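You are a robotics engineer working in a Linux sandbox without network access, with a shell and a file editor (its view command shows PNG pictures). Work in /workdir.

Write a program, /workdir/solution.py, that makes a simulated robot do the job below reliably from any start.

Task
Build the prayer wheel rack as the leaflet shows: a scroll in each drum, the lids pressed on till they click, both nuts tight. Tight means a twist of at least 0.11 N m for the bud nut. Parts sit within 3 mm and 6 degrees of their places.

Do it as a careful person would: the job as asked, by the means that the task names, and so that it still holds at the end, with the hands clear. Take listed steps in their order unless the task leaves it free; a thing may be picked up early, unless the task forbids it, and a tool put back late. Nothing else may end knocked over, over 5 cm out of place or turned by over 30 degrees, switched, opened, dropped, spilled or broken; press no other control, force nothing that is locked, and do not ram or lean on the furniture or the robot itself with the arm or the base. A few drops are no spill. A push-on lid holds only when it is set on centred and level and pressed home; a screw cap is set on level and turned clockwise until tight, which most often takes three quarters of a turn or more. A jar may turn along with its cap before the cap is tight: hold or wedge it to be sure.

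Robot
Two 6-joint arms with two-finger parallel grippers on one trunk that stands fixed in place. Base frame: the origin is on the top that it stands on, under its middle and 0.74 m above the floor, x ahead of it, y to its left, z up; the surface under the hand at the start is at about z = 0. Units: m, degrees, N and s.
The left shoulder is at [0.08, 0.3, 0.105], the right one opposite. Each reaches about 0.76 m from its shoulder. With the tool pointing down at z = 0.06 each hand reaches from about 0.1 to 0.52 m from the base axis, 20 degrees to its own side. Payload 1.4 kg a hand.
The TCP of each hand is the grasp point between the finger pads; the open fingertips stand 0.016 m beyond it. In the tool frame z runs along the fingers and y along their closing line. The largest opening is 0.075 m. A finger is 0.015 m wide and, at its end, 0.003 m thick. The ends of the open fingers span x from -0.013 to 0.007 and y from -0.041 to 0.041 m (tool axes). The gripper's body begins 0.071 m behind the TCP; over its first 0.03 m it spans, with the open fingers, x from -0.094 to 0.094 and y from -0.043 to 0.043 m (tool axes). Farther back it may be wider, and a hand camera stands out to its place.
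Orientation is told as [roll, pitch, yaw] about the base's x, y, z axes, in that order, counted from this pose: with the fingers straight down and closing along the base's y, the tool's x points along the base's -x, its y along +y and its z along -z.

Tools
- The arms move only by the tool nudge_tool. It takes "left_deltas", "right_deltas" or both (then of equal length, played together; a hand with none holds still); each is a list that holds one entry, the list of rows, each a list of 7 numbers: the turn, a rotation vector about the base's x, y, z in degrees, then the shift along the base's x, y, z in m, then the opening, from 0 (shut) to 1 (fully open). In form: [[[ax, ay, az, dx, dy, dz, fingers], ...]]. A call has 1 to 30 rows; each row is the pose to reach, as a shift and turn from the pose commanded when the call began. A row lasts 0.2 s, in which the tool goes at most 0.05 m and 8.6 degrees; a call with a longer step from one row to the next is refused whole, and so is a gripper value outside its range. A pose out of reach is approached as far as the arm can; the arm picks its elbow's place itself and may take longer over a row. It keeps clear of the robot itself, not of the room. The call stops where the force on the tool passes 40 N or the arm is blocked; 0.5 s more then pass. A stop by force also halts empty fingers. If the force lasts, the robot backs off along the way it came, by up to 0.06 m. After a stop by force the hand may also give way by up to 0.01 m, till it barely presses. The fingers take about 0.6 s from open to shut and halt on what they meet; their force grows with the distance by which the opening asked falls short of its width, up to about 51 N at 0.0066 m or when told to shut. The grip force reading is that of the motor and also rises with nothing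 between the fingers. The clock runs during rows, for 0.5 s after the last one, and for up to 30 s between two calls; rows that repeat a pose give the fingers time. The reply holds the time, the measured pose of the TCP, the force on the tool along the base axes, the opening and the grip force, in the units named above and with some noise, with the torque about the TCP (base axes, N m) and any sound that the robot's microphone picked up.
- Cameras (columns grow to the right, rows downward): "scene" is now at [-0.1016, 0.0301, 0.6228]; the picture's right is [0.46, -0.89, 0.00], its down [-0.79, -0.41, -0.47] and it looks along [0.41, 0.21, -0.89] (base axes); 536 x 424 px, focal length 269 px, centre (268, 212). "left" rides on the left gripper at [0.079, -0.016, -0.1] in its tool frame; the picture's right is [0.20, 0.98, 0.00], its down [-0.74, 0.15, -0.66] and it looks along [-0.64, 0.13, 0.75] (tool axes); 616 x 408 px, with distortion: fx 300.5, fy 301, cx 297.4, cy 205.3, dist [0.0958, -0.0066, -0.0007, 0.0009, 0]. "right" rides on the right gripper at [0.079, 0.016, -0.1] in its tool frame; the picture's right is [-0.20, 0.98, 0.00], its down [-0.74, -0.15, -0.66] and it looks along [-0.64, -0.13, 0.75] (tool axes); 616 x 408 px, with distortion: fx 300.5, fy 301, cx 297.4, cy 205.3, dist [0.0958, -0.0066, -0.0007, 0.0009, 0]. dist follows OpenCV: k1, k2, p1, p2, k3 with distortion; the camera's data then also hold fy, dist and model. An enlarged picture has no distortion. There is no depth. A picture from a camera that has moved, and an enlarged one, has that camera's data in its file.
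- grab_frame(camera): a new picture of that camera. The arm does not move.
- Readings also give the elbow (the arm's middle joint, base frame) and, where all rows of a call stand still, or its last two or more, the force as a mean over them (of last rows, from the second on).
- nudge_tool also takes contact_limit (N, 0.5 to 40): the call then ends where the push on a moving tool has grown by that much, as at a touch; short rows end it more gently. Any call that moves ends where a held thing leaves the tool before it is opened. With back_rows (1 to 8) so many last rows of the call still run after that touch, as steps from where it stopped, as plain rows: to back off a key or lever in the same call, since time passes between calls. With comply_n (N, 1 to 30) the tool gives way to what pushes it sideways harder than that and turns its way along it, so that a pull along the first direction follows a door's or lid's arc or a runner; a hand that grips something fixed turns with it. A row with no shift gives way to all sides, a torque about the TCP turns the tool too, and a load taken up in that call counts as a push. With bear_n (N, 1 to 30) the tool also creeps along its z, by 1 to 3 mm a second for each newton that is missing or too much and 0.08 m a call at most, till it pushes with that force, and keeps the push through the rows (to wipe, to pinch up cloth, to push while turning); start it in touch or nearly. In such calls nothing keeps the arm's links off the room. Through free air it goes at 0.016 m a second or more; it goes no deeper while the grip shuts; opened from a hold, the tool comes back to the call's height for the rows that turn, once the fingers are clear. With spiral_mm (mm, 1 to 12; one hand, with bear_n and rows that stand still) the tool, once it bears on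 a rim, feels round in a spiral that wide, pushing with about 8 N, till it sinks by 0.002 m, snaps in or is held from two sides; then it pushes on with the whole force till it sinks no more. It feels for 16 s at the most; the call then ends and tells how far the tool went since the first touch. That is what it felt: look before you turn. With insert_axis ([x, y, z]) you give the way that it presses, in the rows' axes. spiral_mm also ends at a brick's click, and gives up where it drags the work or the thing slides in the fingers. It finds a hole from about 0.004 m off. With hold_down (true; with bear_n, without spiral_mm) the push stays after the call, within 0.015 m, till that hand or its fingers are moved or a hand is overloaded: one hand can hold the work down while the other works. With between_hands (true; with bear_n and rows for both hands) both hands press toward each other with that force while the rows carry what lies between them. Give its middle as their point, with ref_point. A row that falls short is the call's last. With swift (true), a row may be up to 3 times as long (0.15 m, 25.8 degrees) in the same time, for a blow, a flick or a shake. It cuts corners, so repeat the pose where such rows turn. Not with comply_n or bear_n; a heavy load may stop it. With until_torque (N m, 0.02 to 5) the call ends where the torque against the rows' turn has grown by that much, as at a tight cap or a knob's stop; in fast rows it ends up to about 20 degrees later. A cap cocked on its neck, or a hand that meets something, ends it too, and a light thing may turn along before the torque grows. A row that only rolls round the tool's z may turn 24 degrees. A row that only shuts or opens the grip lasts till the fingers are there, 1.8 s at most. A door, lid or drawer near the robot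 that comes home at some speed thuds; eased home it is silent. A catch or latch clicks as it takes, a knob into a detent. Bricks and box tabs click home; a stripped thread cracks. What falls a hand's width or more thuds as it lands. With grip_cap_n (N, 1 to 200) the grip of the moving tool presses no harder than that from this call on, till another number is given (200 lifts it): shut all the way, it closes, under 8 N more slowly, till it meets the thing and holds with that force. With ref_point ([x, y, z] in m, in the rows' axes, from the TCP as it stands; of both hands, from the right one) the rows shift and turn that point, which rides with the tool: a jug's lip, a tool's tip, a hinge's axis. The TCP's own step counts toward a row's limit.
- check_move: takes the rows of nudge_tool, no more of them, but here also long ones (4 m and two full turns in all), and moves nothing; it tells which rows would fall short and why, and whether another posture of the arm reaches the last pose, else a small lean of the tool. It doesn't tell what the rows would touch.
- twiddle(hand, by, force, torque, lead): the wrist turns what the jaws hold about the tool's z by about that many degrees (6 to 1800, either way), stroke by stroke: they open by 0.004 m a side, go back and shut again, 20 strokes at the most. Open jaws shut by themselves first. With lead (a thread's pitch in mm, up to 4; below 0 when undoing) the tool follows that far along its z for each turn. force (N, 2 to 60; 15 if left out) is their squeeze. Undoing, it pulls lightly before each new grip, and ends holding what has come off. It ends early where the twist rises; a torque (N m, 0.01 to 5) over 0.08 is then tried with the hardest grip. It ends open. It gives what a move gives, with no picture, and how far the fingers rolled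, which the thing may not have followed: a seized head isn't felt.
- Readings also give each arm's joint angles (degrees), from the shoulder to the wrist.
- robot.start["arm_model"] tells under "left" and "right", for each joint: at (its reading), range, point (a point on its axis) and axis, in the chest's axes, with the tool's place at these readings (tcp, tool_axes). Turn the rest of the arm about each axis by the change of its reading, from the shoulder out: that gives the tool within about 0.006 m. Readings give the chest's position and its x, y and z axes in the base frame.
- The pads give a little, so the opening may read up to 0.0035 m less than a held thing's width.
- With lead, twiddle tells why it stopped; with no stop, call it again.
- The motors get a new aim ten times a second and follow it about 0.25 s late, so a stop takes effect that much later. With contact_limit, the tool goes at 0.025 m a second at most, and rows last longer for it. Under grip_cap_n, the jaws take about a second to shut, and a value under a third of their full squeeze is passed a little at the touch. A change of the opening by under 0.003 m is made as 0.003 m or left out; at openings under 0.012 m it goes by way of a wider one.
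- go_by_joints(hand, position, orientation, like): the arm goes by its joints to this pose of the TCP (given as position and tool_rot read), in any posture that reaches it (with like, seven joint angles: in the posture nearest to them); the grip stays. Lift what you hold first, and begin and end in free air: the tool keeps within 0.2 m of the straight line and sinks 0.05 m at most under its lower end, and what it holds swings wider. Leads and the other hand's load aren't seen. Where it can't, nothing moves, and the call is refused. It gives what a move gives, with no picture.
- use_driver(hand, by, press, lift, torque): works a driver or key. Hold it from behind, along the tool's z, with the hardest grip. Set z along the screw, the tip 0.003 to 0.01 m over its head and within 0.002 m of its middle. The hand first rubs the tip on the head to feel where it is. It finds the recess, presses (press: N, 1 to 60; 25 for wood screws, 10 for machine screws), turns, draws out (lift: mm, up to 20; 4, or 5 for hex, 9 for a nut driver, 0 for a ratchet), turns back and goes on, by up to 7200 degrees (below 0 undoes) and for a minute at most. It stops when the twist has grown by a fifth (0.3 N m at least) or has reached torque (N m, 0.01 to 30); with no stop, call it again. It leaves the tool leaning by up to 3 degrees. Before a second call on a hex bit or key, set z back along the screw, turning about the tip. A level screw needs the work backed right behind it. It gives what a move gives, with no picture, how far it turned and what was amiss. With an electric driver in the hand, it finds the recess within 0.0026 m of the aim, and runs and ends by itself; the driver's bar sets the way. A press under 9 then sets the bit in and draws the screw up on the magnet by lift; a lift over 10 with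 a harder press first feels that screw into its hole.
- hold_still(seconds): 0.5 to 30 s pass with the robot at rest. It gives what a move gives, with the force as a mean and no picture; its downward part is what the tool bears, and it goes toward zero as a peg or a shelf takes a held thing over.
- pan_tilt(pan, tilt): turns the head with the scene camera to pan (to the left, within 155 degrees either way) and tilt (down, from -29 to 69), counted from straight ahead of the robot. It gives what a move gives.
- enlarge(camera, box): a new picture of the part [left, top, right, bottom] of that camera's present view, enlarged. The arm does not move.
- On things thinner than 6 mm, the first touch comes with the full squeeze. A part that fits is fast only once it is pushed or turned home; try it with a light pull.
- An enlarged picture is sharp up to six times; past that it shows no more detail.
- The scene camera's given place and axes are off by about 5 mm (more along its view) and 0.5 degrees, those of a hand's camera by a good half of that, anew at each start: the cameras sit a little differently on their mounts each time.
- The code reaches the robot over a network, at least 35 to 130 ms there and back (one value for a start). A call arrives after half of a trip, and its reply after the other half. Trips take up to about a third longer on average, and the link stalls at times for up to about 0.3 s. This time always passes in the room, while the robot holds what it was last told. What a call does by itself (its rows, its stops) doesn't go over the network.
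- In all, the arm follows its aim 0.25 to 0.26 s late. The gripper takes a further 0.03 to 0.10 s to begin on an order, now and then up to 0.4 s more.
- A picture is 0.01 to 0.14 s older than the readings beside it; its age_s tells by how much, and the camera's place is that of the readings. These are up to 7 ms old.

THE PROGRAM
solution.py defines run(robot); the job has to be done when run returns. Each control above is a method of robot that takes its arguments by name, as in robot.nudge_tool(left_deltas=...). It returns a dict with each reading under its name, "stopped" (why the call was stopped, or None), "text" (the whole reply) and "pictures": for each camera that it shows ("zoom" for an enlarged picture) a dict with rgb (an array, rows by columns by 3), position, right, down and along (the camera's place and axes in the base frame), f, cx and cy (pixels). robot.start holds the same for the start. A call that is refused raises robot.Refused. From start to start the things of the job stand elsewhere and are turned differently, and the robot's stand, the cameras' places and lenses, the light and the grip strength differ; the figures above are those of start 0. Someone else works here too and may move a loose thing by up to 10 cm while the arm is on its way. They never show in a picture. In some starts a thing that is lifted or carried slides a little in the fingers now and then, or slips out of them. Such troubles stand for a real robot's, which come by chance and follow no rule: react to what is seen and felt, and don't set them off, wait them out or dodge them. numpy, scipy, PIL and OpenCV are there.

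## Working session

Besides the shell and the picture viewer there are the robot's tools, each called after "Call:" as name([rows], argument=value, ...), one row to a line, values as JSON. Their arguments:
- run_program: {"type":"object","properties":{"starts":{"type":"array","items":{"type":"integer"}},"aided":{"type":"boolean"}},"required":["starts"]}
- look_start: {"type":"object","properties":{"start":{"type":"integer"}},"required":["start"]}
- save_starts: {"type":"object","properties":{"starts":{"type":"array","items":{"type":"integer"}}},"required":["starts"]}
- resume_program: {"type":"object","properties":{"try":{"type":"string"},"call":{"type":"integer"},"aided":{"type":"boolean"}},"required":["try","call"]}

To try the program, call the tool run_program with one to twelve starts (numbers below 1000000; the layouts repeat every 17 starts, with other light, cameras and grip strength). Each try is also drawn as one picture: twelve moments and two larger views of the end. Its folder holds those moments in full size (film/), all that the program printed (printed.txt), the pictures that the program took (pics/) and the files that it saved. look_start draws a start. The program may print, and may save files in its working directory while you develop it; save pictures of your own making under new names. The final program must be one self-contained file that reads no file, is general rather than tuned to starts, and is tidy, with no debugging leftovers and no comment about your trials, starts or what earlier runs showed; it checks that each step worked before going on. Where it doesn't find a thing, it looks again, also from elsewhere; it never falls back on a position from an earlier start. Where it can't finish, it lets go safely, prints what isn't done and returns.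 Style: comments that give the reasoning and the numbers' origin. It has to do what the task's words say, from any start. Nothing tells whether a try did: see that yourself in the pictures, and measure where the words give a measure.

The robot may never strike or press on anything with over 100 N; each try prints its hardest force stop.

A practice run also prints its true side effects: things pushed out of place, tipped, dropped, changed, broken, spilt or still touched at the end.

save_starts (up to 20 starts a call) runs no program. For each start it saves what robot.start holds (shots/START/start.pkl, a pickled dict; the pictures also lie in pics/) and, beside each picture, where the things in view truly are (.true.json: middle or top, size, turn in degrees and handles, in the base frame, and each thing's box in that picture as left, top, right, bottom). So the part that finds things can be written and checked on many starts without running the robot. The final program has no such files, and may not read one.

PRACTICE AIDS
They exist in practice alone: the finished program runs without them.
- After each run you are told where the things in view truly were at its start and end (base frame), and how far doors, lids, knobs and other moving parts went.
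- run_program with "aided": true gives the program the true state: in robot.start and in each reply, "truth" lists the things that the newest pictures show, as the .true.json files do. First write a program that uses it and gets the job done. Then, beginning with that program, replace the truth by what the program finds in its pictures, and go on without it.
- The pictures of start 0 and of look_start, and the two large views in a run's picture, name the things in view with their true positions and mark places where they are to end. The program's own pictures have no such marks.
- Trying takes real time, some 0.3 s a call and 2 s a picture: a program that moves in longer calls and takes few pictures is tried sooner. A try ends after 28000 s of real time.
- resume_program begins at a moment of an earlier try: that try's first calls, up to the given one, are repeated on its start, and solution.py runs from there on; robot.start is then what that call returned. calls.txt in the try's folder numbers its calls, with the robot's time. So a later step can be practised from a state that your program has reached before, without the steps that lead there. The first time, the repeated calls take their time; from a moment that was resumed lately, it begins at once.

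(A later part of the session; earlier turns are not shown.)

Call:
run_program(starts=[124,131,123,127,121,128], aided=true)

```text
start 124: the program ran to its end; ended at 269 s after 487 calls; force stops 0; side effects: none; picture: runs/025_start124/film.png
truly, at the start (base frame, m): wheel stand middle [0.296, 0.26, 0.066], turned -87.0 degrees; bearing bush middle [0.088, 0.557, 0.005], turned -52.0 degrees; wheel drum middle [0.385, 0.46, 0.024], turned 3.0 degrees; paper scroll middle [0.208, 0.711, 0.019], turned -178.0 degrees; bearing bush middle [0.272, 0.57, 0.005], turned 166.0 degrees; wheel drum middle [0.249, 0.497, 0.024], turned 40.0 degrees; paper scroll middle [0.205, -0.241, 0.019], turned 119.0 degrees; bearing bush middle [0.147, 0.295, 0.005], turned 165.0 degrees; wheel drum middle [0.258, -0.152, 0.024], turned -146.0 degrees; paper scroll middle [0.17, -0.13, 0.019], turned -152.0 degrees; top rail middle [0.197, 0.27, 0.008], turned -90.0 degrees; drum lid middle [0.27, 0.631, 0.013], turned -91.0 degrees; drum lid middle [0.13, 0.101, 0.013], turned -14.0 degrees; drum lid middle [0.315, 0.045, 0.013], turned -118.0 degrees; bud nut middle [0.453, 0.036, 0.014], turned -56.0 degrees; lid middle [0.545, -0.33, 0.104], turned -90.0 degrees
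truly, at the end (base frame, m): wheel stand middle [0.296, 0.26, 0.066], turned -87.0 degrees; bearing bush middle [0.3, 0.184, 0.031], turned -175.0 degrees; paper scroll middle [0.205, -0.241, 0.019], turned 119.0 degrees; bearing bush middle [0.296, 0.26, 0.031], turned 13.0 degrees; wheel drum middle [0.258, -0.152, 0.024], turned -146.0 degrees; paper scroll middle [0.17, -0.13, 0.019], turned -152.0 degrees; top rail middle [0.197, 0.27, 0.008], turned -90.0 degrees; drum lid middle [0.13, 0.101, 0.013], turned -14.0 degrees; drum lid middle [0.315, 0.045, 0.013], turned -118.0 degrees; bud nut middle [0.453, 0.036, 0.014], turned -56.0 degrees; leaflet middle [0.598, 0.246, 0.133], turned -93.0 degrees; lid middle [0.545, -0.33, 0.104], turned -90.0 degrees; cinnabar jar middle [0.545, -0.33, 0.054], turned -90.0 degrees
bush: no bush is to be found
bush: no clear way for the left arm
bush: no clear way for the left arm
bush: no clear way for the left arm
bush: no clear way for the left arm
bush: no clear way for the left arm
bush: no clear way for the left arm
bush: no clear way for the left arm
bush: no clear way for the left arm
bush: no clear way for the left arm
bush: no clear way for the left arm
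bush: no clear way for the left arm
bush: no clear way for the left arm
bush: no clear way for the left arm
Not done: 1 x bush, 3 x drum, 3 x scroll, 3 x lid, 1 x rail, 2 x nut

start 131: the program ran to its end; ended at 1945 s after 2972 calls; force stops 0; side effects: none; picture: runs/025_start131/film.png
truly, at the start (base frame, m): wheel stand middle [0.325, 0.311, 0.066], turned -74.0 degrees; wheel drum middle [0.13, 0.555, 0.024], turned 6.0 degrees; paper scroll middle [0.123, 0.468, 0.019], turned -66.0 degrees; wheel drum middle [0.27, 0.534, 0.024], turned 74.0 degrees; paper scroll middle [0.198, -0.131, 0.019], turned -99.0 degrees; bearing bush middle [0.141, 0.25, 0.005], turned -35.0 degrees; wheel drum middle [0.366, 0.06, 0.024], turned -76.0 degrees; paper scroll middle [0.288, -0.169, 0.019], turned -157.0 degrees; top rail middle [0.21, 0.279, 0.008], turned -89.0 degrees; drum lid middle [0.184, 0.752, 0.013], turned -90.0 degrees; drum lid middle [0.448, -0.001, 0.013], turned 168.0 degrees; drum lid middle [0.142, 0.05, 0.013], turned -156.0 degrees; bud nut middle [0.297, 0.63, 0.014], turned -2.0 degrees; bud nut middle [0.317, -0.018, 0.014], turned 130.0 degrees; lid middle [0.545, -0.33, 0.104], turned -90.0 degrees; cinnabar jar middle [0.545, -0.33, 0.054], turned -90.0 degrees
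truly, at the end (base frame, m): wheel stand middle [0.324, 0.311, 0.066], turned -74.0 degrees; lid middle [0.545, -0.33, 0.104], turned -90.0 degrees; cinnabar jar middle [0.545, -0.33, 0.054], turned -90.0 degrees
nut: the left arm stopped: stopped in row 6 (left hand): the held thing left the tool; the commanded pose is now the measured one
nut: the nut can't be put on as it is held
nut: no nut is to be found
nut: the nut didn't go onto the tip
nut: the nut didn't go onto the tip
nut: the nut didn't go onto the tip
nut: the nut can't be put on as it is held
nut: the left arm stopped: stopped in row 7 (left hand): the held thing left the tool; the commanded pose is now the measured one
nut: no nut is to be found
nut: no nut is to be found
nut: no nut is to be found
nut: no nut is to be found
nut: no nut is to be found
nut: no nut is to be found
Not done: 1 x nut

start 123: the program ran to its end; ended at 425 s after 474 calls; force stops 0; side effects: none; picture: runs/025_start123/film.png
truly, at the start (base frame, m): wheel stand middle [0.362, -0.205, 0.066], turned -47.0 degrees; bearing bush middle [0.387, -0.111, 0.005], turned -160.0 degrees; wheel drum middle [0.16, -0.015, 0.024], turned -84.0 degrees; paper scroll middle [0.074, 0.072, 0.019], turned 55.0 degrees; bearing bush middle [0.206, -0.273, 0.005], turned 86.0 degrees; wheel drum middle [0.013, -0.175, 0.024], turned -52.0 degrees; paper scroll middle [0.301, -0.39, 0.019], turned -20.0 degrees; wheel drum middle [0.752, -0.379, 0.024], turned 121.0 degrees; paper scroll middle [0.48, -0.173, 0.019], turned -163.0 degrees; top rail middle [0.31, -0.276, 0.008], turned 136.0 degrees; drum lid middle [0.077, -0.058, 0.013], turned 176.0 degrees; drum lid middle [0.658, -0.226, 0.013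], turned 98.0 degrees; drum lid middle [0.571, -0.5, 0.013], turned -127.0 degrees; bud nut middle [0.243, -0.036, 0.014], turned 117.0 degrees; bud nut middle [0.656, -0.537, 0.014], turned -126.0 degrees; lid middle [0.194, 0.421, 0.065], turned -45.0 degrees
truly, at the end (base frame, m): wheel stand middle [0.362, -0.205, 0.066], turned -47.0 degrees; wheel drum middle [0.311, -0.15, 0.059], turned -180.0 degrees; paper scroll middle [0.074, 0.072, 0.019], turned 55.0 degrees; paper scroll middle [0.301, -0.39, 0.019], turned -20.0 degrees; bearing bush middle [0.414, -0.261, 0.031], turned -90.0 degrees; wheel drum middle [0.414, -0.261, 0.059], turned 97.0 degrees; paper scroll middle [0.48, -0.173, 0.019], turned -163.0 degrees; top rail middle [0.31, -0.276, 0.008], turned 136.0 degrees; drum lid middle [0.077, -0.058, 0.013], turned 176.0 degrees; drum lid middle [0.658, -0.226, 0.013], turned 98.0 degrees; drum lid middle [0.571, -0.5, 0.013], turned -127.0 degrees; bud nut middle [0.243, -0.036, 0.014], turned 117.0 degrees; bud nut middle [0.656, -0.537, 0.014], turned -126.0 degrees
drum: the left arm fell short
drum: no clear way for the left arm
drum: no clear way for the left arm
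drum: the right hand doesn't come to rest at the stand
drum: the left arm stopped: stopped in row 16 (right hand): the arm was blocked; the commanded pose is now the measured one
drum: go_by_joints was refused: it found no way there; nothing moved
drum: go_by_joints was refused: it found no way there; nothing moved
drum: go_by_joints was refused: it found no way there; nothing moved
drum: go_by_joints was refused: it found no way there; nothing moved
drum: go_by_joints was refused: it found no way there; nothing moved
drum: go_by_joints was refused: it found no way there; nothing moved
drum: go_by_joints was refused: it found no way there; nothing moved
drum: go_by_joints was refused: it found no way there; nothing moved
drum: go_by_joints was refused: it found no way there; nothing moved
drum: go_by_joints was refused: it found no way there; nothing moved
drum: go_by_joints was refused: it found no way there; nothing moved
drum: go_by_joints was refused: it found no way there; nothing moved
drum: go_by_joints was refused: it found no way there; nothing moved
Not done: 1 x drum, 3 x scroll, 3 x lid, 1 x rail, 2 x nut

start 127: the program ran to its end; ended at 643 s after 685 calls; force stops 0; side effects: none; picture: runs/025_start127/film.png
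truly, at the start (base frame, m): wheel stand middle [0.44, -0.235, 0.066], turned -49.0 degrees; bearing bush middle [0.43, -0.105, 0.005], turned 169.0 degrees; wheel drum middle [-0.072, -0.083, 0.024], turned -138.0 degrees; paper scroll middle [0.029, -0.142, 0.019], turned 66.0 degrees; bearing bush middle [0.404, -0.021, 0.005], turned -45.0 degrees; wheel drum middle [0.179, -0.06, 0.024], turned -73.0 degrees; paper scroll middle [0.583, -0.437, 0.019], turned 102.0 degrees; bearing bush middle [0.505, -0.418, 0.005], turned -164.0 degrees; wheel drum middle [0.668, -0.67, 0.024], turned 79.0 degrees; paper scroll middle [0.513, -0.482, 0.019], turned 47.0 degrees; top rail middle [0.275, -0.387, 0.008], turned 10.0 degrees; drum lid middle [0.257, 0.112, 0.013], turned 32.0 degrees; drum lid middle [0.684, -0.543, 0.013], turned -97.0 degrees; drum lid middle [0.652, -0.311, 0.013], turned -178.0 degrees; bud nut middle [0.271, -0.112, 0.014], turned 104.0 degrees; bud nut middle [0.419, -0.426, 0.014], turned 46.0 degrees
truly, at the end (base frame, m): wheel stand middle [0.44, -0.235, 0.066], turned -49.0 degrees; bearing bush middle [0.44, -0.235, 0.031], turned -178.0 degrees; bearing bush middle [0.491, -0.292, 0.031], turned -101.0 degrees; paper scroll middle [0.583, -0.437, 0.019], turned 102.0 degrees; bearing bush middle [0.39, -0.178, 0.031], turned 139.0 degrees; wheel drum middle [0.151, -0.22, 0.026], turned -46.0 degrees; paper scroll middle [0.513, -0.482, 0.019], turned 47.0 degrees; top rail middle [0.275, -0.387, 0.008], turned 10.0 degrees; drum lid middle [0.257, 0.112, 0.013], turned 32.0 degrees; drum lid middle [0.684, -0.543, 0.013], turned -97.0 degrees; drum lid middle [0.652, -0.311, 0.013], turned -178.0 degrees; bud nut middle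 [0.271, -0.112, 0.014], turned 104.0 degrees; bud nut middle [0.419, -0.426, 0.014], turned 46.0 degrees; lid middle [0.265, 0.35, 0.065], turned -45.0 degrees; beeswax tin middle [0.265, 0.35, 0.035], turned -45.0 degrees
at the start: no clear way for the right arm
bush: the right arm stopped: stopped in row 6 (right hand): the held thing left the tool; the commanded pose is now the measured one
drum: the drum isn't seen where it was
drum: the drum isn't seen where it was
drum: the drum isn't seen where it was
drum: the drum isn't seen where it was
drum: the drum isn't seen where it was
drum: a pose is out of reach
drum: the drum isn't seen in the fingers
drum: the drum isn't seen in the fingers
drum: the drum isn't seen in the fingers
drum: the drum isn't seen in the fingers
drum: the drum isn't seen in the fingers
drum: the drum isn't seen in the fingers
drum: the drum isn't seen in the fingers
drum: the drum isn't seen in the fingers
Not done: 1 x drum, 3 x scroll, 3 x lid, 1 x rail, 2 x nut

start 121: the program ran to its end; ended at 1096 s after 1215 calls; force stops 0; side effects: none; picture: runs/025_start121/film.png
truly, at the start (base frame, m): wheel stand middle [0.29, -0.23, 0.066], turned -90.0 degrees; bearing bush middle [0.08, -0.088, 0.005], turned 145.0 degrees; wheel drum middle [0.129, -0.163, 0.024], turned 11.0 degrees; paper scroll middle [0.398, -0.124, 0.019], turned 126.0 degrees; bearing bush middle [0.374, 0.187, 0.005], turned -33.0 degrees; wheel drum middle [0.242, -0.011, 0.024], turned 130.0 degrees; paper scroll middle [0.334, -0.604, 0.019], turned 180.0 degrees; bearing bush middle [0.412, -0.23, 0.005], turned 46.0 degrees; wheel drum middle [0.349, -0.507, 0.024], turned -57.0 degrees; paper scroll middle [0.317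, -0.43, 0.019], turned -20.0 degrees; top rail middle [0.202, -0.236, 0.008], turned -85.0 degrees; drum lid middle [0.184, 0.106, 0.013], turned 73.0 degrees; drum lid middle [0.037, -0.56, 0.013], turned -60.0 degrees; drum lid middle [0.163, -0.574, 0.013], turned -35.0 degrees; bud nut middle [0.315, 0.106, 0.014], turned 118.0 degrees; leaflet middle [0.575, -0.248, 0.133], turned -98.0 degrees
truly, at the end (base frame, m): wheel stand middle [0.29, -0.23, 0.066], turned -90.0 degrees; wheel drum middle [0.29, -0.306, 0.059], turned 54.0 degrees; paper scroll middle [0.29, -0.306, 0.057], turned 48.0 degrees; wheel drum middle [0.29, -0.23, 0.059], turned 76.0 degrees; paper scroll middle [0.29, -0.23, 0.057], turned -107.0 degrees; bearing bush middle [0.29, -0.154, 0.031], turned 89.0 degrees; wheel drum middle [0.29, -0.154, 0.059], turned 45.0 degrees; paper scroll middle [0.291, -0.154, 0.057], turned 45.0 degrees; top rail middle [0.29, -0.23, 0.114], turned -90.0 degrees; drum lid middle [0.29, -0.23, 0.09], turned 7.0 degrees; drum lid middle [0.29, -0.306, 0.09], turned 29.0 degrees; drum lid middle [0.29, -0.154, 0.09], turned 65.0 degrees; bud nut middle [0.29, -0.358, 0.135], turned -19.0 degrees; bud nut middle [0.29, -0.102, 0.135], turned -141.0 degrees
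The rack is built.

start 128: the program ran to its end; ended at 1331 s after 1622 calls; force stops 0; side effects: none; picture: runs/025_start128/film.png
truly, at the start (base frame, m): wheel stand middle [0.324, 0.155, 0.066], turned -163.0 degrees; bearing bush middle [0.259, 0.327, 0.005], turned 81.0 degrees; bearing bush middle [-0.002, 0.458, 0.005], turned -173.0 degrees; wheel drum middle [0.452, 0.339, 0.024], turned -170.0 degrees; paper scroll middle [0.363, -0.201, 0.019], turned -70.0 degrees; bearing bush middle [0.206, -0.298, 0.005], turned -87.0 degrees; wheel drum middle [0.119, -0.141, 0.024], turned -134.0 degrees; top rail middle [0.12, 0.077, 0.008], turned 92.0 degrees; drum lid middle [0.157, 0.305, 0.013], turned 135.0 degrees; drum lid middle [0.297, -0.039, 0.013], turned -62.0 degrees; drum lid middle [0.392, -0.366, 0.013], turned -1.0 degrees; bud nut middle [0.295, 0.422, 0.014], turned -104.0 degrees; bud nut middle [0.264, -0.186, 0.014], turned 67.0 degrees; lid middle [0.635, -0.43, 0.104], turned -90.0 degrees; lid middle [0.545, -0.53, 0.104], turned -90.0 degrees; ochre jar middle [0.635, -0.43, 0.054], turned -90.0 degrees
truly, at the end (base frame, m): wheel stand middle [0.324, 0.155, 0.066], turned -163.0 degrees; wheel drum middle [0.251, 0.134, 0.059], turned -59.0 degrees; wheel drum middle [0.324, 0.155, 0.059], turned 158.0 degrees; wheel drum middle [0.397, 0.177, 0.059], turned -47.0 degrees; top rail middle [0.324, 0.155, 0.114], turned 17.0 degrees; drum lid middle [0.397, 0.177, 0.09], turned -174.0 degrees; drum lid middle [0.251, 0.134, 0.09], turned -45.0 degrees; drum lid middle [0.324, 0.155, 0.09], turned 74.0 degrees; bud nut middle [0.447, 0.192, 0.135], turned -155.0 degrees; bud nut middle [0.201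, 0.118, 0.135], turned 136.0 degrees; lid middle [0.545, -0.53, 0.104], turned -90.0 degrees; cinnabar jar middle [0.545, -0.53, 0.054], turned -90.0 degrees; lid middle [0.585, 0.61, 0.065], turned -90.0 degrees
at the start: no clear way for the left arm
scroll: the scroll didn't go onto the tip
rail: no clear way for the left arm
rail: the right hand doesn't come to rest at the stand
The rack is built.
```

View /workdir/runs/025_start121/film.png

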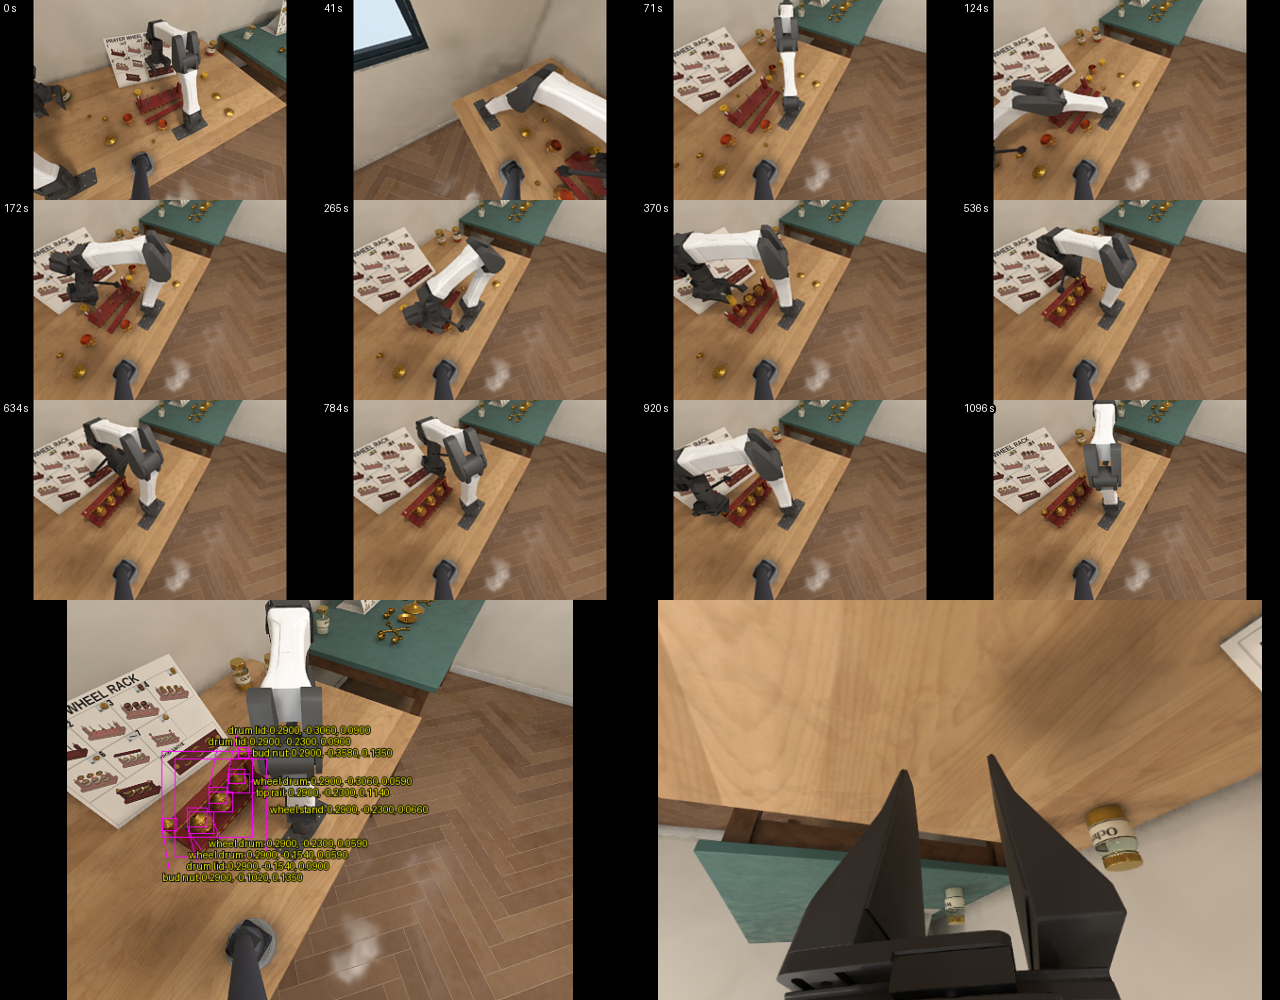

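```bash
cd /workdir; for s in 121 128 131; do grep -hE "TIGHT|FINISHED" runs/025_start$s/log.txt | cut -c1-150; done; echo; grep -E "found|explore|travel|SETBACK|SHORT|PLAN|gone" runs/025_start124/log.txt | sed 's/  */ /g' | cut -c1-190 | awk 'NR>14' | head -60
```

```text
 941  811.6 TIGHT [0.1  0.11 0.14 0.17 0.16 0.22 0.19] height 0.3
1210 1087.3 TIGHT [0.1668 0.2279 0.2584] height 0.6
1215 1095.9 FINISHED [] real 2917 cpu 130
1361 1048.9 TIGHT [0.27 0.32] height 0.5
1617 1324.2 TIGHT [0.25 0.34] height 0.7
1622 1330.5 FINISHED [] real 3611 cpu 216
1349 1042.2 TIGHT [0.1999 0.1894 0.1914] height 0.8
2972 1945.2 FINISHED ['1 x nut'] real 4130 cpu 450

 60 39.8 travel left try 0 rows 16 room 0.050 [0.06 0.05] [ 31.39 -24.14 121.13 80.22 -28.85 103.49]
 65 45.6 travel left try 0 rows 13 room 0.055 [0.05 0.08] [ 60. -16.38 99.02 75.37 0. -0. ]
 68 50.9 travel right try 0 rows 22 room 0.076 [0.08 0.13] [ 41.34 -13.37 91.53 70.17 25.82 35.22]
 72 56.6 travel right try 0 rows 11 room 0.117 [0.13 0.12] [66.9 27.27 56.18 65.88 2.06 4.18]
 76 60.2 travel right try 0 rows 10 room 0.086 [0.11 0.09] [ 88.8 -16.54 94.05 65.27 -18.51 -23.18]
 85 66.6 travel right try 0 rows 29 room 0.074 [0.09 0.08] [-60. -16.38 99.02 75.37 -0. 0. ]
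 88 72.8 explore [ 0.36 -0.87 0. ] 1.1499968392357667 ['bush', 'drum', 'lid', 'nut']
 88 72.8 travel right try 0 rows 10 room 0.059 [0.07 0.06] [-61.25 26.49 64. 58.4 0.01 0.7 ]
 96 75.9 travel right try 0 rows 10 room 0.047 [0.03 0.08] [-60. -16.38 99.02 75.37 -0. 0. ]
 99 80.7 explore [ 0.27 -0.69 0. ] 1.149405514179017 ['bush', 'drum', 'lid', 'nut']
 99 80.7 travel right try 0 rows 9 room 0.043 [0.08 0.04] [-62.01 24.64 67.55 77.05 1.67 13.46]
 104 83.6 travel right try 0 rows 9 room -0.018 [-0.09 0.08] [-60. -16.38 99.02 75.37 -0. 0. ]
 107 87.1 explore [0.36 0.73 0. ] 1.1308624189523775 ['bush', 'drum', 'lid', 'nut']
 107 87.1 travel left try 0 rows 12 room 0.048 [0.08 0.05] [54.08 31.43 62.8 69.04 -1.46 -4.26]
 111 90.3 travel left try 0 rows 12 room 0.050 [0.04 0.08] [ 60. -16.38 99.02 75.37 0. -0. ]
 114 94.0 explore [ 0.2 -0.54 0. ] 1.0847078496816203 ['bush', 'drum', 'lid', 'nut']
 114 94.0 travel right try 0 rows 3 room 0.060 [0.08 0.06] [-57.71 -12.82 109.43 72.29 -1.15 -2.59]
 120 95.9 travel right try 0 rows 3 room 0.065 [0.06 0.08] [-60. -16.38 99.02 75.37 -0. 0. ]
 123 98.8 explore [0.18 0.48 0. ] 0.9889869644034728 ['bush', 'drum', 'lid', 'nut']
 123 98.8 travel left try 0 rows 6 room 0.041 [0.08 0.05] [ 37.84 -34.87 126.69 74.25 11.92 33.88]
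 128 101.1 found drum [ 0.2526 0.4938 -0. ] 0.0009236823015991253
 129 101.1 found nut [0.1126 0.4115 0. ] 0.0007840053640346982
 130 101.1 found lid [ 0.275 0.6291 -0. ] -0.0020140050137959745
 130 101.1 travel left try 0 rows 6 room 0.047 [0.06 0.08] [ 60. -16.38 99.02 75.37 0. -0. ]
 133 105.9 explore [ 0.49 -0.89 0. ] 0.9423758764964288 ['bush']
 133 105.9 travel right try 0 rows 5 room 0.078 [0.08 0.1 ] [-57.3 -11.41 96.62 54.04 5.39 6.72]
 138 108.2 travel right try 0 rows 5 room 0.075 [0.1 0.08] [-60. -16.38 99.02 75.37 -0. 0. ]
 141 111.2 explore [ 0.39 -0.74 0. ] 0.9352009118408011 ['bush']
 141 111.2 travel right try 0 rows 3 room 0.079 [0.07 0.09] [-53.93 -10.55 93.11 66.46 2.34 4.75]
 146 113.3 travel right try 0 rows 3 room 0.075 [0.09 0.08] [-60. -16.38 99.02 75.37 -0. 0. ]
 149 116.2 explore [ 0.12 -0.4 0. ] 0.8645823992435449 ['bush']
 149 116.2 travel left try 0 rows 30 room 0.075 [0.08 0.08] [-76.17 6.23 92.83 45.41 -11.55 -14.19]
 155 123.0 travel left try 0 rows 30 room 0.075 [0.08 0.08] [ 60. -16.38 99.02 75.37 0. -0. ]
 158 130.8 PLAN bush [0.0915 0.5552 0. ] -76 left grasp 6 facing 96 lean 0 cost 1.51 take 0.24 give 0.76 None None
 158 130.8 travel left try 0 rows 7 room 0.056 [0.08 0.06] [ 76.85 -20.55 134.33 40.18 10.15 18.06]
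 176 145.5 travel left try 0 rows 26 room 0.023 [0.06 0.02] [-26.95 -17.1 113.13 57.44 7.07 12.01]
 196 164.3 PLAN bush [ 0.1494 0.2932 -0. ] 0 left grasp 2 facing 30 lean 0 cost 4.93 take 2.72 give 0.77 None None
 196 164.3 travel left try 0 rows 15 room 0.016 [0.03 0.02] [ 8.99 -10.97 128.88 76.23 -3.38 21.94]
 218 182.3 travel left try 0 rows 26 room 0.023 [0.02 0.02] [ -26.41 -12.96 111.14 80.89 12.01 -107.49]
 244 210.4 SETBACK no bush is to be found 
 247 212.6 travel left try 0 rows 22 room 0.061 [0.04 0.08] [ 60. -16.38 99.02 75.37 0. -0. ]
 248 212.6 SHORT left 22 [ 55.65 -14.71 93.55 80.03 0.67 -5.34] left hand would fall short: row 20 (row 20: joint 4, 6 at its end (1 is at the shoulder); short by 0.009 m and 238.0 degrees; 
 248 212.6 travel left try 0 rows 21 room 0.057 [0.04 0.08] [ 60. -16.38 99.02 75.37 0. -0. ]
 249 212.6 SHORT left 21 [ 55.65 -16.36 99.38 75.84 0.67 -5.34] left hand would fall short: row 20 (row 20: joint 6 at its end (1 is at the shoulder); short by 0.009 m and 238.0 degrees; ano
 249 212.6 travel left try 0 rows 22 room 0.057 [0.04 0.08] [ 60. -16.38 99.02 75.37 0. -0. ]
 250 212.6 SHORT left 22 [ 55.65 -16.36 99.38 75.84 0.67 -5.34] left hand would fall short: row 20 (row 20: joint 6 at its end (1 is at the shoulder); short by 0.009 m and 238.0 degrees; ano
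 250 212.6 travel left try 1 rows 22 room 0.061 [0.04 0.08] [ 60. -16.38 99.02 75.37 0. -0. ]
 251 212.6 SHORT left 22 [ 55.65 -14.71 93.55 80.03 0.67 -5.34] left hand would fall short: row 20 (row 20: joint 4, 6 at its end (1 is at the shoulder); short by 0.009 m and 238.0 degrees; 
 251 212.6 travel left try 1 rows 21 room 0.057 [0.04 0.08] [ 60. -16.38 99.02 75.37 0. -0. ]
 252 212.6 SHORT left 21 [ 55.65 -16.36 99.38 75.84 0.67 -5.34] left hand would fall short: row 20 (row 20: joint 6 at its end (1 is at the shoulder); short by 0.009 m and 238.0 degrees; ano
 252 212.6 travel left try 1 rows 22 room 0.046 [0.04 0.08] [ 60. -16.38 99.02 75.37 0. -0. ]
 253 212.6 SHORT left 22 [ 44.86 -17.79 90.49 80. 3.22 5.33] left hand would fall short: row 19 (row 19: joint 4 at its end (1 is at the shoulder); short by 0.009 m and 254.0 degrees; anothe
 253 212.6 travel left try 2 rows 21 room 0.048 [0.04 0.08] [ 60. -16.38 99.02 75.37 0. -0. ]
 254 212.6 SHORT left 21 [ 56.07 -16.4 99.19 75.62 -0.33 -6.11] left hand would fall short: row 20 (row 20: joint 6 at its end (1 is at the shoulder); short by 0.01 m and 239.0 degrees; anot
 254 212.6 travel left try 2 rows 22 room 0.061 [0.04 0.08] [ 60. -16.38 99.02 75.37 0. -0. ]
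 255 212.6 SHORT left 22 [ 55.65 -14.71 93.55 80.03 0.67 -5.34] left hand would fall short: row 20 (row 20: joint 4, 6 at its end (1 is at the shoulder); short by 0.009 m and 238.0 degrees; 
 255 212.6 travel left try 2 rows 21 room 0.057 [0.04 0.08] [ 60. -16.38 99.02 75.37 0. -0. ]
 256 212.6 SHORT left 21 [ 55.65 -16.36 99.38 75.84 0.67 -5.34] left hand would fall short: row 20 (row 20: joint 6 at its end (1 is at the shoulder); short by 0.009 m and 238.0 degrees; ano
 256 212.6 travel left try 3 rows 21 room 0.048 [0.04 0.08] [ 60. -16.38 99.02 75.37 0. -0. ]
 257 212.6 SHORT left 21 [ 56.07 -16.4 99.19 75.62 -0.33 -6.11] left hand would fall short: row 20 (row 20: joint 6 at its end (1 is at the shoulder); short by 0.01 m and 239.0 degrees; anot
```

```bash
cd /workdir; grep -nE "SETBACK|PLAN nut|put_on nut|held nut|grip nut|found|gone|set down" runs/025_start131/log.txt | awk '$2>1340' | sed 's/  */ /g' | cut -c1-170 | head -50; echo; grep -E "TEXT" runs/025_start131/log.txt runs/025_start127/log.txt| cut -c1-330 | grep -v "go_by\|snap" | head
```

```text
2075:2020 1383.7 SETBACK the nut didn't go onto the tip 
2098:2099 1421.0 set down nut [0.2391 0.0908 0.0016]
2103:2104 1424.9 PLAN nut [ 0.2394 0.0914 -0. ] 128 left grasp 5 facing 0 lean 0 cost 2.50 take 0.21 give 2.02 None None
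2122:2118 1434.1 grip nut 0.026
2128:2122 1436.0 held nut [-0.18 -0.6 0.02 0.28 1.01 2.09]
2129:2122 1436.0 SETBACK the nut can't be put on as it is held 
2135:2128 1442.2 SETBACK the left arm stopped: stopped in row 7 (left hand): the held thing left the tool; the commanded pose is now the measured one 
2191:2271 1536.2 SETBACK no nut is to be found 
2243:2412 1618.1 SETBACK no nut is to be found 
2294:2547 1698.3 SETBACK no nut is to be found 
2346:2689 1781.2 SETBACK no nut is to be found 
2404:2831 1863.8 SETBACK no nut is to be found 
2459:2972 1945.2 SETBACK no nut is to be found 

runs/025_start131/log.txt: 782  568.6 TEXT nudge_tool left joints allow a turn about the tool's z of: [120.0, -120.0] | stopped in row 6 (left hand): the held thing left the tool; the commanded pose is now the measured one
runs/025_start131/log.txt:2128 1442.2 TEXT nudge_tool left joints allow a turn about the tool's z of: [130.0, -120.0] | heard: thud | stopped in row 7 (left hand): the held thing left the tool; the commanded pose is now the measured one
runs/025_start127/log.txt: 189  152.5 TEXT nudge_tool right joints allow a turn about the tool's z of: [130.0, -100.0] | heard: thud | stopped in row 6 (right hand): the held thing left the tool; the commanded pose is now the measured one
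runs/025_start127/log.txt: 680  637.3 TEXT nudge_tool right joints allow a turn about the tool's z of: [130.0, -130.0] | heard: thud | stopped in row 13 (right hand): the held thing left the tool; the commanded pose is now the measured one
```

```bash
cd /workdir; awk '$1>=755 && $1<=1010' runs/025_start131/log.txt | grep -E "SETBACK|PLAN|put_on|held|grip|found|gone|set down|gauge|threaded|travel|STROKE|ERR" | sed 's/  */ /g; s/ stand \[.*//' | cut -c1-160 | head -40; echo; awk '$1>=1349 && $1<=2130' runs/025_start131/log.txt | grep -E "SETBACK|PLAN|put_on|held|grip |found|gone|set down|gauge|threaded" | sed 's/  */ /g; s/ stand \[.*//' | cut -c1-140 | head -60
```

```text
 756 548.1 ERR rail view 1.0 lat 0.6 up 1.2 dist 140 | z 0.2 true [324. 312. 114.]
 758 550.1 PLAN nut [0.294 0.6316 0. ] -128 left grasp 5 facing 60 lean 0 cost 1.60 take 0.21 give 1.18 None None
 758 550.1 travel left try 0 rows 22 room 0.041 [0.03 0.04] [54.24 19.02 92.46 46.88 2.45 3.45]
 780 565.9 grip nut 0.0246
 782 568.6 TEXT nudge_tool left joints allow a turn about the tool's z of: [120.0, -120.0] | stopped in row 6 (left hand): the held thing left the tool; the com
 782 568.6 SETBACK the left arm stopped: stopped in row 6 (left hand): the held thing left the tool; the commanded pose is now the measured one 
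 786 573.1 travel left try 0 rows 8 room 0.075 [0.14 0.08] [ 60. -16.38 99.02 75.37 0. -0. ]
 853 590.8 travel left try 0 rows 12 room 0.086 [0.08 0.11] [56.07 27.86 73.88 46.44 2.73 1.16]
 858 600.3 travel left try 0 rows 12 room 0.075 [0.11 0.08] [ 60. -16.38 99.02 75.37 0. -0. ]
 861 603.7 travel left try 0 rows 3 room 0.076 [0.08 0.08] [ 56.16 -6.06 104.72 70.05 1.69 1.48]
 867 605.4 travel left try 0 rows 3 room 0.075 [0.08 0.08] [ 60. -16.38 99.02 75.37 0. -0. ]
 870 608.2 travel right try 0 rows 3 room 0.062 [0.07 0.06] [-55.43 -11.26 108.17 70.62 -3.7 -5.45]
 876 610.3 travel right try 0 rows 3 room 0.072 [0.07 0.08] [-60. -16.38 99.02 75.37 -0. 0. ]
 879 612.8 travel left try 0 rows 15 room 0.087 [0.08 0.13] [81.53 32.55 67.36 38.07 2.25 -0.21]
 883 616.1 travel left try 0 rows 15 room 0.075 [0.13 0.08] [ 60. -16.38 99.02 75.37 0. -0. ]
 886 619.8 travel left try 0 rows 12 room 0.054 [0.08 0.05] [-10.18 -13.83 101.49 71.22 4.4 7.34]
 897 622.9 travel left try 0 rows 13 room 0.075 [0.05 0.08] [ 60. -16.38 99.02 75.37 0. -0. ]
 900 629.9 travel right try 0 rows 32 room 0.070 [0.08 0.08] [79.79 6.77 91.12 40.81 7.47 11.64]
 904 636.7 travel right try 0 rows 32 room 0.072 [0.08 0.08] [-60. -16.38 99.02 75.37 -0. 0. ]
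 907 643.9 travel left try 0 rows 32 room 0.075 [0.08 0.08] [-79.07 6.88 92.17 40.64 -10.26 -15.28]
 915 650.5 travel left try 0 rows 32 room 0.075 [0.08 0.08] [ 60. -16.38 99.02 75.37 0. -0. ]
 918 658.6 travel left try 0 rows 8 room 0.056 [0.08 0.06] [ 14.42 -19.3 105.25 72.94 4.16 6.8 ]
 929 661.1 travel left try 0 rows 8 room 0.059 [0.06 0.08] [ 60. -16.38 99.02 75.37 0. -0. ]
 932 666.8 PLAN nut [ 0.319 -0.0164 0. ] -128 left grasp 5 facing -48 lean 0 cost 1.60 take 0.21 give 1.18 None None
 932 666.8 travel left try 0 rows 29 room 0.041 [0.07 0.04] [-52.28 20.36 90.62 47.43 2.37 1.8 ]
 946 678.7 grip nut 0.0251
 950 680.5 held nut [-0.33 -2.13 -0.01 0.04 -0.25 2.6 ]
 950 680.5 SETBACK the nut can't be put on as it is held 
 953 684.0 travel left try 0 rows 27 room 0.075 [0.13 0.08] [ 60. -16.38 99.02 75.37 0. -0. ]

1351 1044.2 SETBACK no nut is to be found 
1437 1079.9 found nut [0.3169 0.6068 0. ] 0.0006850302490068129
1440 1082.5 PLAN nut [0.3169 0.6068 0. ] 128 left grasp 6 facing 48 lean 0 cost 1.61 take 0.20 give 1.20 None None
1454 1091.8 grip nut 0.0264
1458 1093.7 held nut [-0.29 -0.32 -0.01 0.49 -0.12 1.25]
1458 1093.7 put_on nut 128 facing 0 drop 0.0 cost 2.96
1471 1103.6 gauge [-1.31 -0.59 -0.28 0.15 0.36 3.17]
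1471 1103.6 gauged [-1.06 0.08 -0.25 4.35 0.98 0.31] [-0.0357 -0.0843 -0.0378]
1489 1114.9 threaded nut 0 0 [-1.3 -0.61 -0.13 0.99 -0.16 2.54]
1501 1121.8 threaded nut 2 0 [-0.74 -0.35 -0.22 2.31 0.5 2.63]
1525 1136.1 threaded nut -2 0 [-0.69 -0.71 -0.16 -2.41 -0.3 1.88]
1541 1144.9 threaded nut 0 2 [-0.95 -0.3 -0.47 -0.39 1.64 2.69]
1561 1156.3 threaded nut 0 -2 [-0.91 -0.25 -0.33 -0.13 -0.93 3.2 ]
1581 1167.5 threaded nut 4 0 [-0.64 -0.05 0.15 4.4 1.16 3.17]
1593 1173.7 threaded nut -4 0 [-0.83 -0.12 -0.33 -3.69 0.7 3.08]
1597 1175.2 SETBACK the nut didn't go onto the tip 
1671 1208.9 set down nut [ 0.2406 -0.0037 0.0044]
1676 1212.8 PLAN nut [ 0.241 -0.0032 0. ] 128 left grasp 6 facing 0 lean 0 cost 1.61 take 0.20 give 1.20 None None
1690 1221.5 grip nut 0.0264
1694 1223.3 held nut [-0.04 -0.11 0.01 0.23 0.38 -0.16]
1694 1223.3 put_on nut 128 facing 24 drop 0.0 cost 1.27
1707 1239.0 gauge [ 0. -1.07 0.03 2.72 0.61 0.67]
1707 1239.0 gauged [-0.04 -0.72 0.09 3.18 0.71 0.12] [-0.0426 -0.1031 -0.0508]
1725 1248.6 threaded nut 0 0 [-0.21 -0.74 -0.3 -0.71 -0.8 -1.04]
1737 1253.8 threaded nut 2 0 [ 0.09 -0.54 -0.2 1.17 0.47 -0.19]
1753 1261.0 threaded nut -2 0 [ 0.08 0.22 -0.04 -6.26 1.35 -4.74]
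1769 1268.7 threaded nut 0 2 [ 0.04 -0.34 0.14 -3.37 2.56 -1.58]
1789 1277.8 threaded nut 0 -2 [ 0.05 -0.27 -0.33 0.43 -2.31 -0.5 ]
1801 1283.5 threaded nut 4 0 [-0.02 -1.14 0.53 4.55 0.47 0.68]
1817 1291.3 threaded nut -4 0 [-0.02 0.49 0.01 -7.3 0.33 -5.08]
1821 1292.9 SETBACK the nut didn't go onto the tip 
1889 1312.2 put_on nut 128 facing 20 drop 0.0 cost 1.44
1902 1327.4 gauge [ 0.26 -1.18 -0.6 2.2 -2.08 1.85]
1902 1327.4 gauged [ 0.08 -0.81 -0.48 3.31 -1.73 0.37] [-0.0425 -0.1056 -0.0594]
1916 1336.1 threaded nut 0 0 [-0.06 0.32 0.41 -4.5 -1.09 -3.14]
1932 1343.8 threaded nut 2 0 [ 0.61 -0.39 -0.72 2.66 -1.78 -0.2 ]
1948 1351.1 threaded nut -2 0 [ 0.03 -0.03 0.54 -3.22 -0.65 -2.24]
1968 1360.3 threaded nut 0 2 [ 0.31 -0.1 0.19 -4.18 1.43 -2.28]
1992 1371.6 threaded nut 0 -2 [ 0.15 -0.32 -0.26 -0.07 -3.04 -1.27]
2004 1376.8 threaded nut 4 0 [ 0.65 -0.69 0.07 3.99 0.37 0.71]
2016 1382.0 threaded nut -4 0 [ 0.07 0.14 0.25 -5.79 -0.77 -3.78]
2020 1383.7 SETBACK the nut didn't go onto the tip 
2099 1421.0 set down nut [0.2391 0.0908 0.0016]
2104 1424.9 PLAN nut [ 0.2394 0.0914 -0. ] 128 left grasp 5 facing 0 lean 0 cost 2.50 take 0.21 give 2.02 None None
2118 1434.1 grip nut 0.026
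2122 1436.0 held nut [-0.18 -0.6 0.02 0.28 1.01 2.09]
2122 1436.0 SETBACK the nut can't be put on as it is held 
2128 1442.2 TEXT nudge_tool left joints allow a turn about the tool's z of: [130.0, -120.0] | heard: thud | stopped in row 7 (left hand): th
2128 1442.2 SETBACK the left arm stopped: stopped in row 7 (left hand): the held thing left the tool; the commanded pose is now the measured
```

```bash
cd /workdir; awk '$1>=150 && $1<=240' runs/025_start127/log.txt | grep -E "SETBACK|PLAN|put_on|held|grip|found|gone|set down|gauge|threaded|travel|STROKE" | sed 's/  */ /g; s/ stand \[.*//' | cut -c1-160 | head -30; echo;  awk '$1>=330' runs/025_start127/log.txt | grep -E "SETBACK|PLAN|held|grip|found|gone|set down|BAD" | sed 's/  */ /g; s/ stand \[.*//' | cut -c1-130 | head -70
```

```text
 157 125.2 threaded bush 0 0 [ 0.1 -0.46 0.13 -0.36 -0.32 -8.24]
 164 132.9 PLAN bush [ 0.5058 -0.4155 -0. ] 76 right grasp 6 facing -12 lean 0 cost 1.62 take 0.23 give 0.99 None None
 164 132.9 travel right try 0 rows 16 room 0.037 [0.03 0.04] [-15.46 24.1 88.31 38.33 2.88 4.15]
 182 146.3 grip bush 0.0179
 186 148.9 held bush [ 0.54 0.07 -0. 1.31 0.08 1.78]
 186 148.9 put_on bush 76 facing 23 drop 0.004 cost 1.45
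 186 148.9 travel right try 0 rows 19 room 0.023 [0.04 0.02] [15.3 0.99 97.8 55.5 15.6 29.6 ]
 189 152.5 TEXT nudge_tool right joints allow a turn about the tool's z of: [130.0, -100.0] | heard: thud | stopped in row 6 (right hand): the held thing left t
 189 152.5 SETBACK the right arm stopped: stopped in row 6 (right hand): the held thing left the tool; the commanded pose is now the measured one 
 191 154.2 travel right try 0 rows 17 room 0.075 [0.16 0.08] [-60. -16.38 99.02 75.37 -0. 0. ]
 201 161.0 found bush [ 0.4866 -0.4107 -0. ] 4.0166322817542705e-05
 205 164.2 PLAN bush [ 0.4865 -0.4106 -0. ] 76 right grasp 5 facing -12 lean 0 cost 2.05 take 0.23 give 1.80 None None
 205 164.2 travel right try 0 rows 18 room 0.040 [0.08 0.04] [-15.17 28.84 78.72 53.17 2.08 4.17]
 219 176.5 grip bush 0.0191
 223 178.9 held bush [ 0.33 0.12 -0. -1.14 -0.12 0.89]
 223 178.9 put_on bush 76 facing 16 drop 0.008 cost 1.74
 223 178.9 travel right try 0 rows 19 room 0.023 [0.05 0.02] [ 22.4 14.14 80.07 76.52 -16.37 -56.45]
 240 190.6 threaded bush 0 0 [-0.07 -0.17 -0.15 -0.38 -0.42 -8.54]

 335 287.6 fit drum right BAD share 0.28 n 183 maha 1.7 d [-0.14 -0.16 -0.01 0.19 -0.15 1.18] sd [0.2833 0.1565 0.1395] f 300 swel
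 337 290.9 PLAN drum [ 0.6689 -0.6661 -0. ] -76 right grasp 11 facing -30 lean 0 cost 6.57 take 6.06 give 0.20 None None
 345 299.3 fit drum right BAD share 0.40 n 139 maha 0.4 d [-0.04 0.04 0.01 -0.18 0.09 -0.04] sd [0.236 0.1937 0.0586] f 551 swell 
 351 305.0 fit drum right BAD share 0.42 n 130 maha 6.3 d [-0.01 -0.08 -0.12 -0.82 -2.31 0.53] sd [0.3484 0.2762 0.0882] f 300 swe
 351 305.0 SETBACK the drum isn't seen where it was 
 367 320.2 PLAN drum [ 0.6703 -0.666 0. ] -76 right grasp 11 facing -30 lean 0 cost 9.30 take 8.79 give 0.21 None None
 378 331.2 fit drum right BAD share 0.39 n 130 maha 3.0 d [-0.1 -0.15 -0.1 -0.37 -1.54 1.16] sd [0.3459 0.2821 0.0881] f 300 swell
 378 331.2 SETBACK the drum isn't seen where it was 
 394 346.1 PLAN drum [ 0.6712 -0.6656 0.0001] -76 right grasp 11 facing -48 lean 6 cost 11.33 take 10.83 give 0.21 None None
 405 357.3 fit drum right BAD share 0.41 n 130 maha 3.4 d [-0.12 -0.28 -0.06 1.39 -1.38 0.79] sd [0.2843 0.3476 0.0941] f 300 swel
 405 357.3 SETBACK the drum isn't seen where it was 
 421 372.7 PLAN drum [ 0.6709 -0.6654 0.0001] -76 right grasp 11 facing -12 lean -6 cost 12.40 take 11.89 give 0.21 None None
 428 380.7 fit drum right BAD share 0.41 n 128 maha 0.5 d [-0.02 0.17 -0.01 -0.28 0.06 -0.46] sd [0.5363 0.2178 0.0923] f 300 swel
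 428 380.7 SETBACK the drum isn't seen where it was 
 445 395.7 PLAN drum [ 0.6708 -0.6656 0.0001] -76 right grasp 11 facing -48 lean 6 cost 14.12 take 13.61 give 0.21 None None
 457 406.9 fit drum right BAD share 0.42 n 130 maha 3.9 d [-0. -0. 0.02 0.46 -0.3 0.12] sd [0.1414 0.1864 0.0585] f 637 swell -0.2
 460 409.7 fit drum right BAD share 0.40 n 130 maha 4.5 d [-0.18 -0.33 0.01 1.21 -0.27 3.16] sd [0.2648 0.3341 0.0954] f 300 swell
 460 409.7 SETBACK the drum isn't seen where it was 
 476 424.5 PLAN drum [ 0.6714 -0.6652 0.0001] -76 right grasp 11 facing -12 lean -6 cost 15.25 take 14.74 give 0.21 None None
 484 432.6 fit drum right BAD share 0.28 n 132 maha 0.5 d [ 0.07 0.04 -0.02 -0.01 0.01 -0.08] sd [0.3562 0.1384 0.0625] f 536 swel
 487 435.4 fit drum right BAD share 0.40 n 132 maha 2.7 d [-0.1 0.07 -0.01 6.15 -2.01 -0.27] sd [0.4358 0.1932 0.0929] f 300 swell
 487 435.4 fit drum right BAD share 0.40 n 132 maha 0.4 d [-0.14 0.08 1.45 6.51 -2.16 -0.38] sd [0.4435 0.2005 0.0952] f 300 swell
 488 435.4 fit drum right BAD share 0.39 n 132 maha 9.5 d [-0.24 -0.07 0.02 0.47 -0.34 0.38] sd [0.2173 0.1063 0.0615] f 635 swell
 488 435.4 SETBACK a pose is out of reach 
 504 450.3 PLAN drum [ 0.6723 -0.6651 0.0002] -76 right grasp 11 facing -48 lean 6 cost 17.36 take 16.85 give 0.21 None None
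 517 464.4 grip drum 0.0508
 520 466.8 fit drum right BAD share 0.35 n 118 maha 4.3 d [-0.6 0.13 0.03 0.95 -0.3 -2.1 ] sd [0.4874 0.2068 0.2032] f 300 swell -
 520 466.8 fit drum right BAD share 0.39 n 119 maha 3.5 d [-1.56 0.77 0.02 1.65 -1.66 -2.54] sd [0.5355 0.1739 0.1848] f 300 swell
 520 466.8 SETBACK the drum isn't seen in the fingers 
 539 486.2 fit drum right BAD share 0.33 n 120 maha 5.2 d [-0.72 0. 0.03 1.21 -0.33 -2.2 ] sd [0.5004 0.2051 0.2066] f 300 swell -
 539 486.2 fit drum right BAD share 0.35 n 118 maha 1.8 d [-1.33 -0.11 0.01 1.96 -0.89 -2.37] sd [0.5413 0.2036 0.2291] f 300 swel
 539 486.2 fit drum right BAD share 0.42 n 119 maha 6.0 d [-3.56 1.04 0.02 2.96 -3.4 -3.06] sd [0.5139 0.2043 0.2087] f 300 swell 
 539 486.2 SETBACK the drum isn't seen in the fingers 
 562 508.7 fit drum right BAD share 0.38 n 117 maha 11.7 d [-1.13 1.24 0.07 1.17 -1.03 -2.68] sd [0.4874 0.1516 0.1696] f 300 swel
 562 508.7 fit drum right BAD share 0.40 n 119 maha 3.4 d [-1.42 -1.25 0.03 3.26 -1.52 -2.45] sd [0.5125 0.1613 0.2004] f 300 swel
 562 508.7 SETBACK the drum isn't seen in the fingers 
 583 531.0 fit drum right BAD share 0.33 n 120 maha 6.6 d [-0.59 -0.29 0.03 1.7 -0.48 -2.35] sd [0.4939 0.1998 0.1948] f 300 swell
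 583 531.0 fit drum right BAD share 0.37 n 123 maha 2.0 d [-1.27 -1.03 0.01 2.77 -0.91 -2.34] sd [0.5101 0.1869 0.2068] f 300 swel
 583 531.0 fit drum right BAD share 0.39 n 120 maha 6.3 d [-3.47 2.83 0.03 3.02 -3.5 -3.81] sd [0.5253 0.1907 0.1814] f 300 swell 
 583 531.0 SETBACK the drum isn't seen in the fingers 
 604 551.9 fit drum right BAD share 0.34 n 120 maha 6.2 d [-0.33 -0.61 0.01 1.97 -0.22 -2.25] sd [0.4833 0.1912 0.2163] f 300 swel
 604 551.9 SETBACK the drum isn't seen in the fingers 
 624 572.5 fit drum right BAD share 0.30 n 121 maha 4.9 d [-0.79 -0.14 0.03 0.94 -0.37 -2.1 ] sd [0.4935 0.2132 0.2156] f 300 swel
 624 572.5 fit drum right BAD share 0.33 n 118 maha 2.1 d [-1.37 0.28 0.02 1.63 -1.12 -2.47] sd [0.5488 0.2203 0.2206] f 300 swell
 624 572.5 SETBACK the drum isn't seen in the fingers 
 645 593.7 fit drum right BAD share 0.35 n 119 maha 5.0 d [-0.55 0.76 0.03 0.62 -0.27 -2.35] sd [0.4782 0.1814 0.1971] f 300 swell
 645 593.7 fit drum right BAD share 0.40 n 117 maha 3.6 d [-1.63 2.35 0.02 0.29 -1.66 -2.77] sd [0.5104 0.1577 0.1753] f 300 swell
 645 593.7 SETBACK the drum isn't seen in the fingers 
 664 614.8 fit drum right BAD share 0.32 n 119 maha 4.7 d [-0.41 0.29 0.02 1.07 -0.15 -2.35] sd [0.4923 0.2027 0.222 ] f 300 swell
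 664 614.8 fit drum right BAD share 0.36 n 126 maha 1.7 d [-1.19 4.09 0.01 -0.3 -0.3 -3.39] sd [0.5554 0.1833 0.1845] f 300 swell 
 664 614.8 SETBACK the drum isn't seen in the fingers 
 674 629.5 fit drum right BAD share 0.32 n 118 maha 6.6 d [-0.61 0.97 0.03 0.97 -0.36 -2.6 ] sd [0.5246 0.1883 0.204 ] f 300 swell
 674 629.5 fit drum right BAD share 0.37 n 122 maha 3.9 d [-1.45 -1.36 0.03 3.27 -1.68 -2.46] sd [0.509 0.1883 0.2135] f 300 swell
 680 637.3 TEXT nudge_tool right joints allow a turn about the tool's z of: [130.0, -130.0] | heard: thud | stopped in row 13 (rig
```

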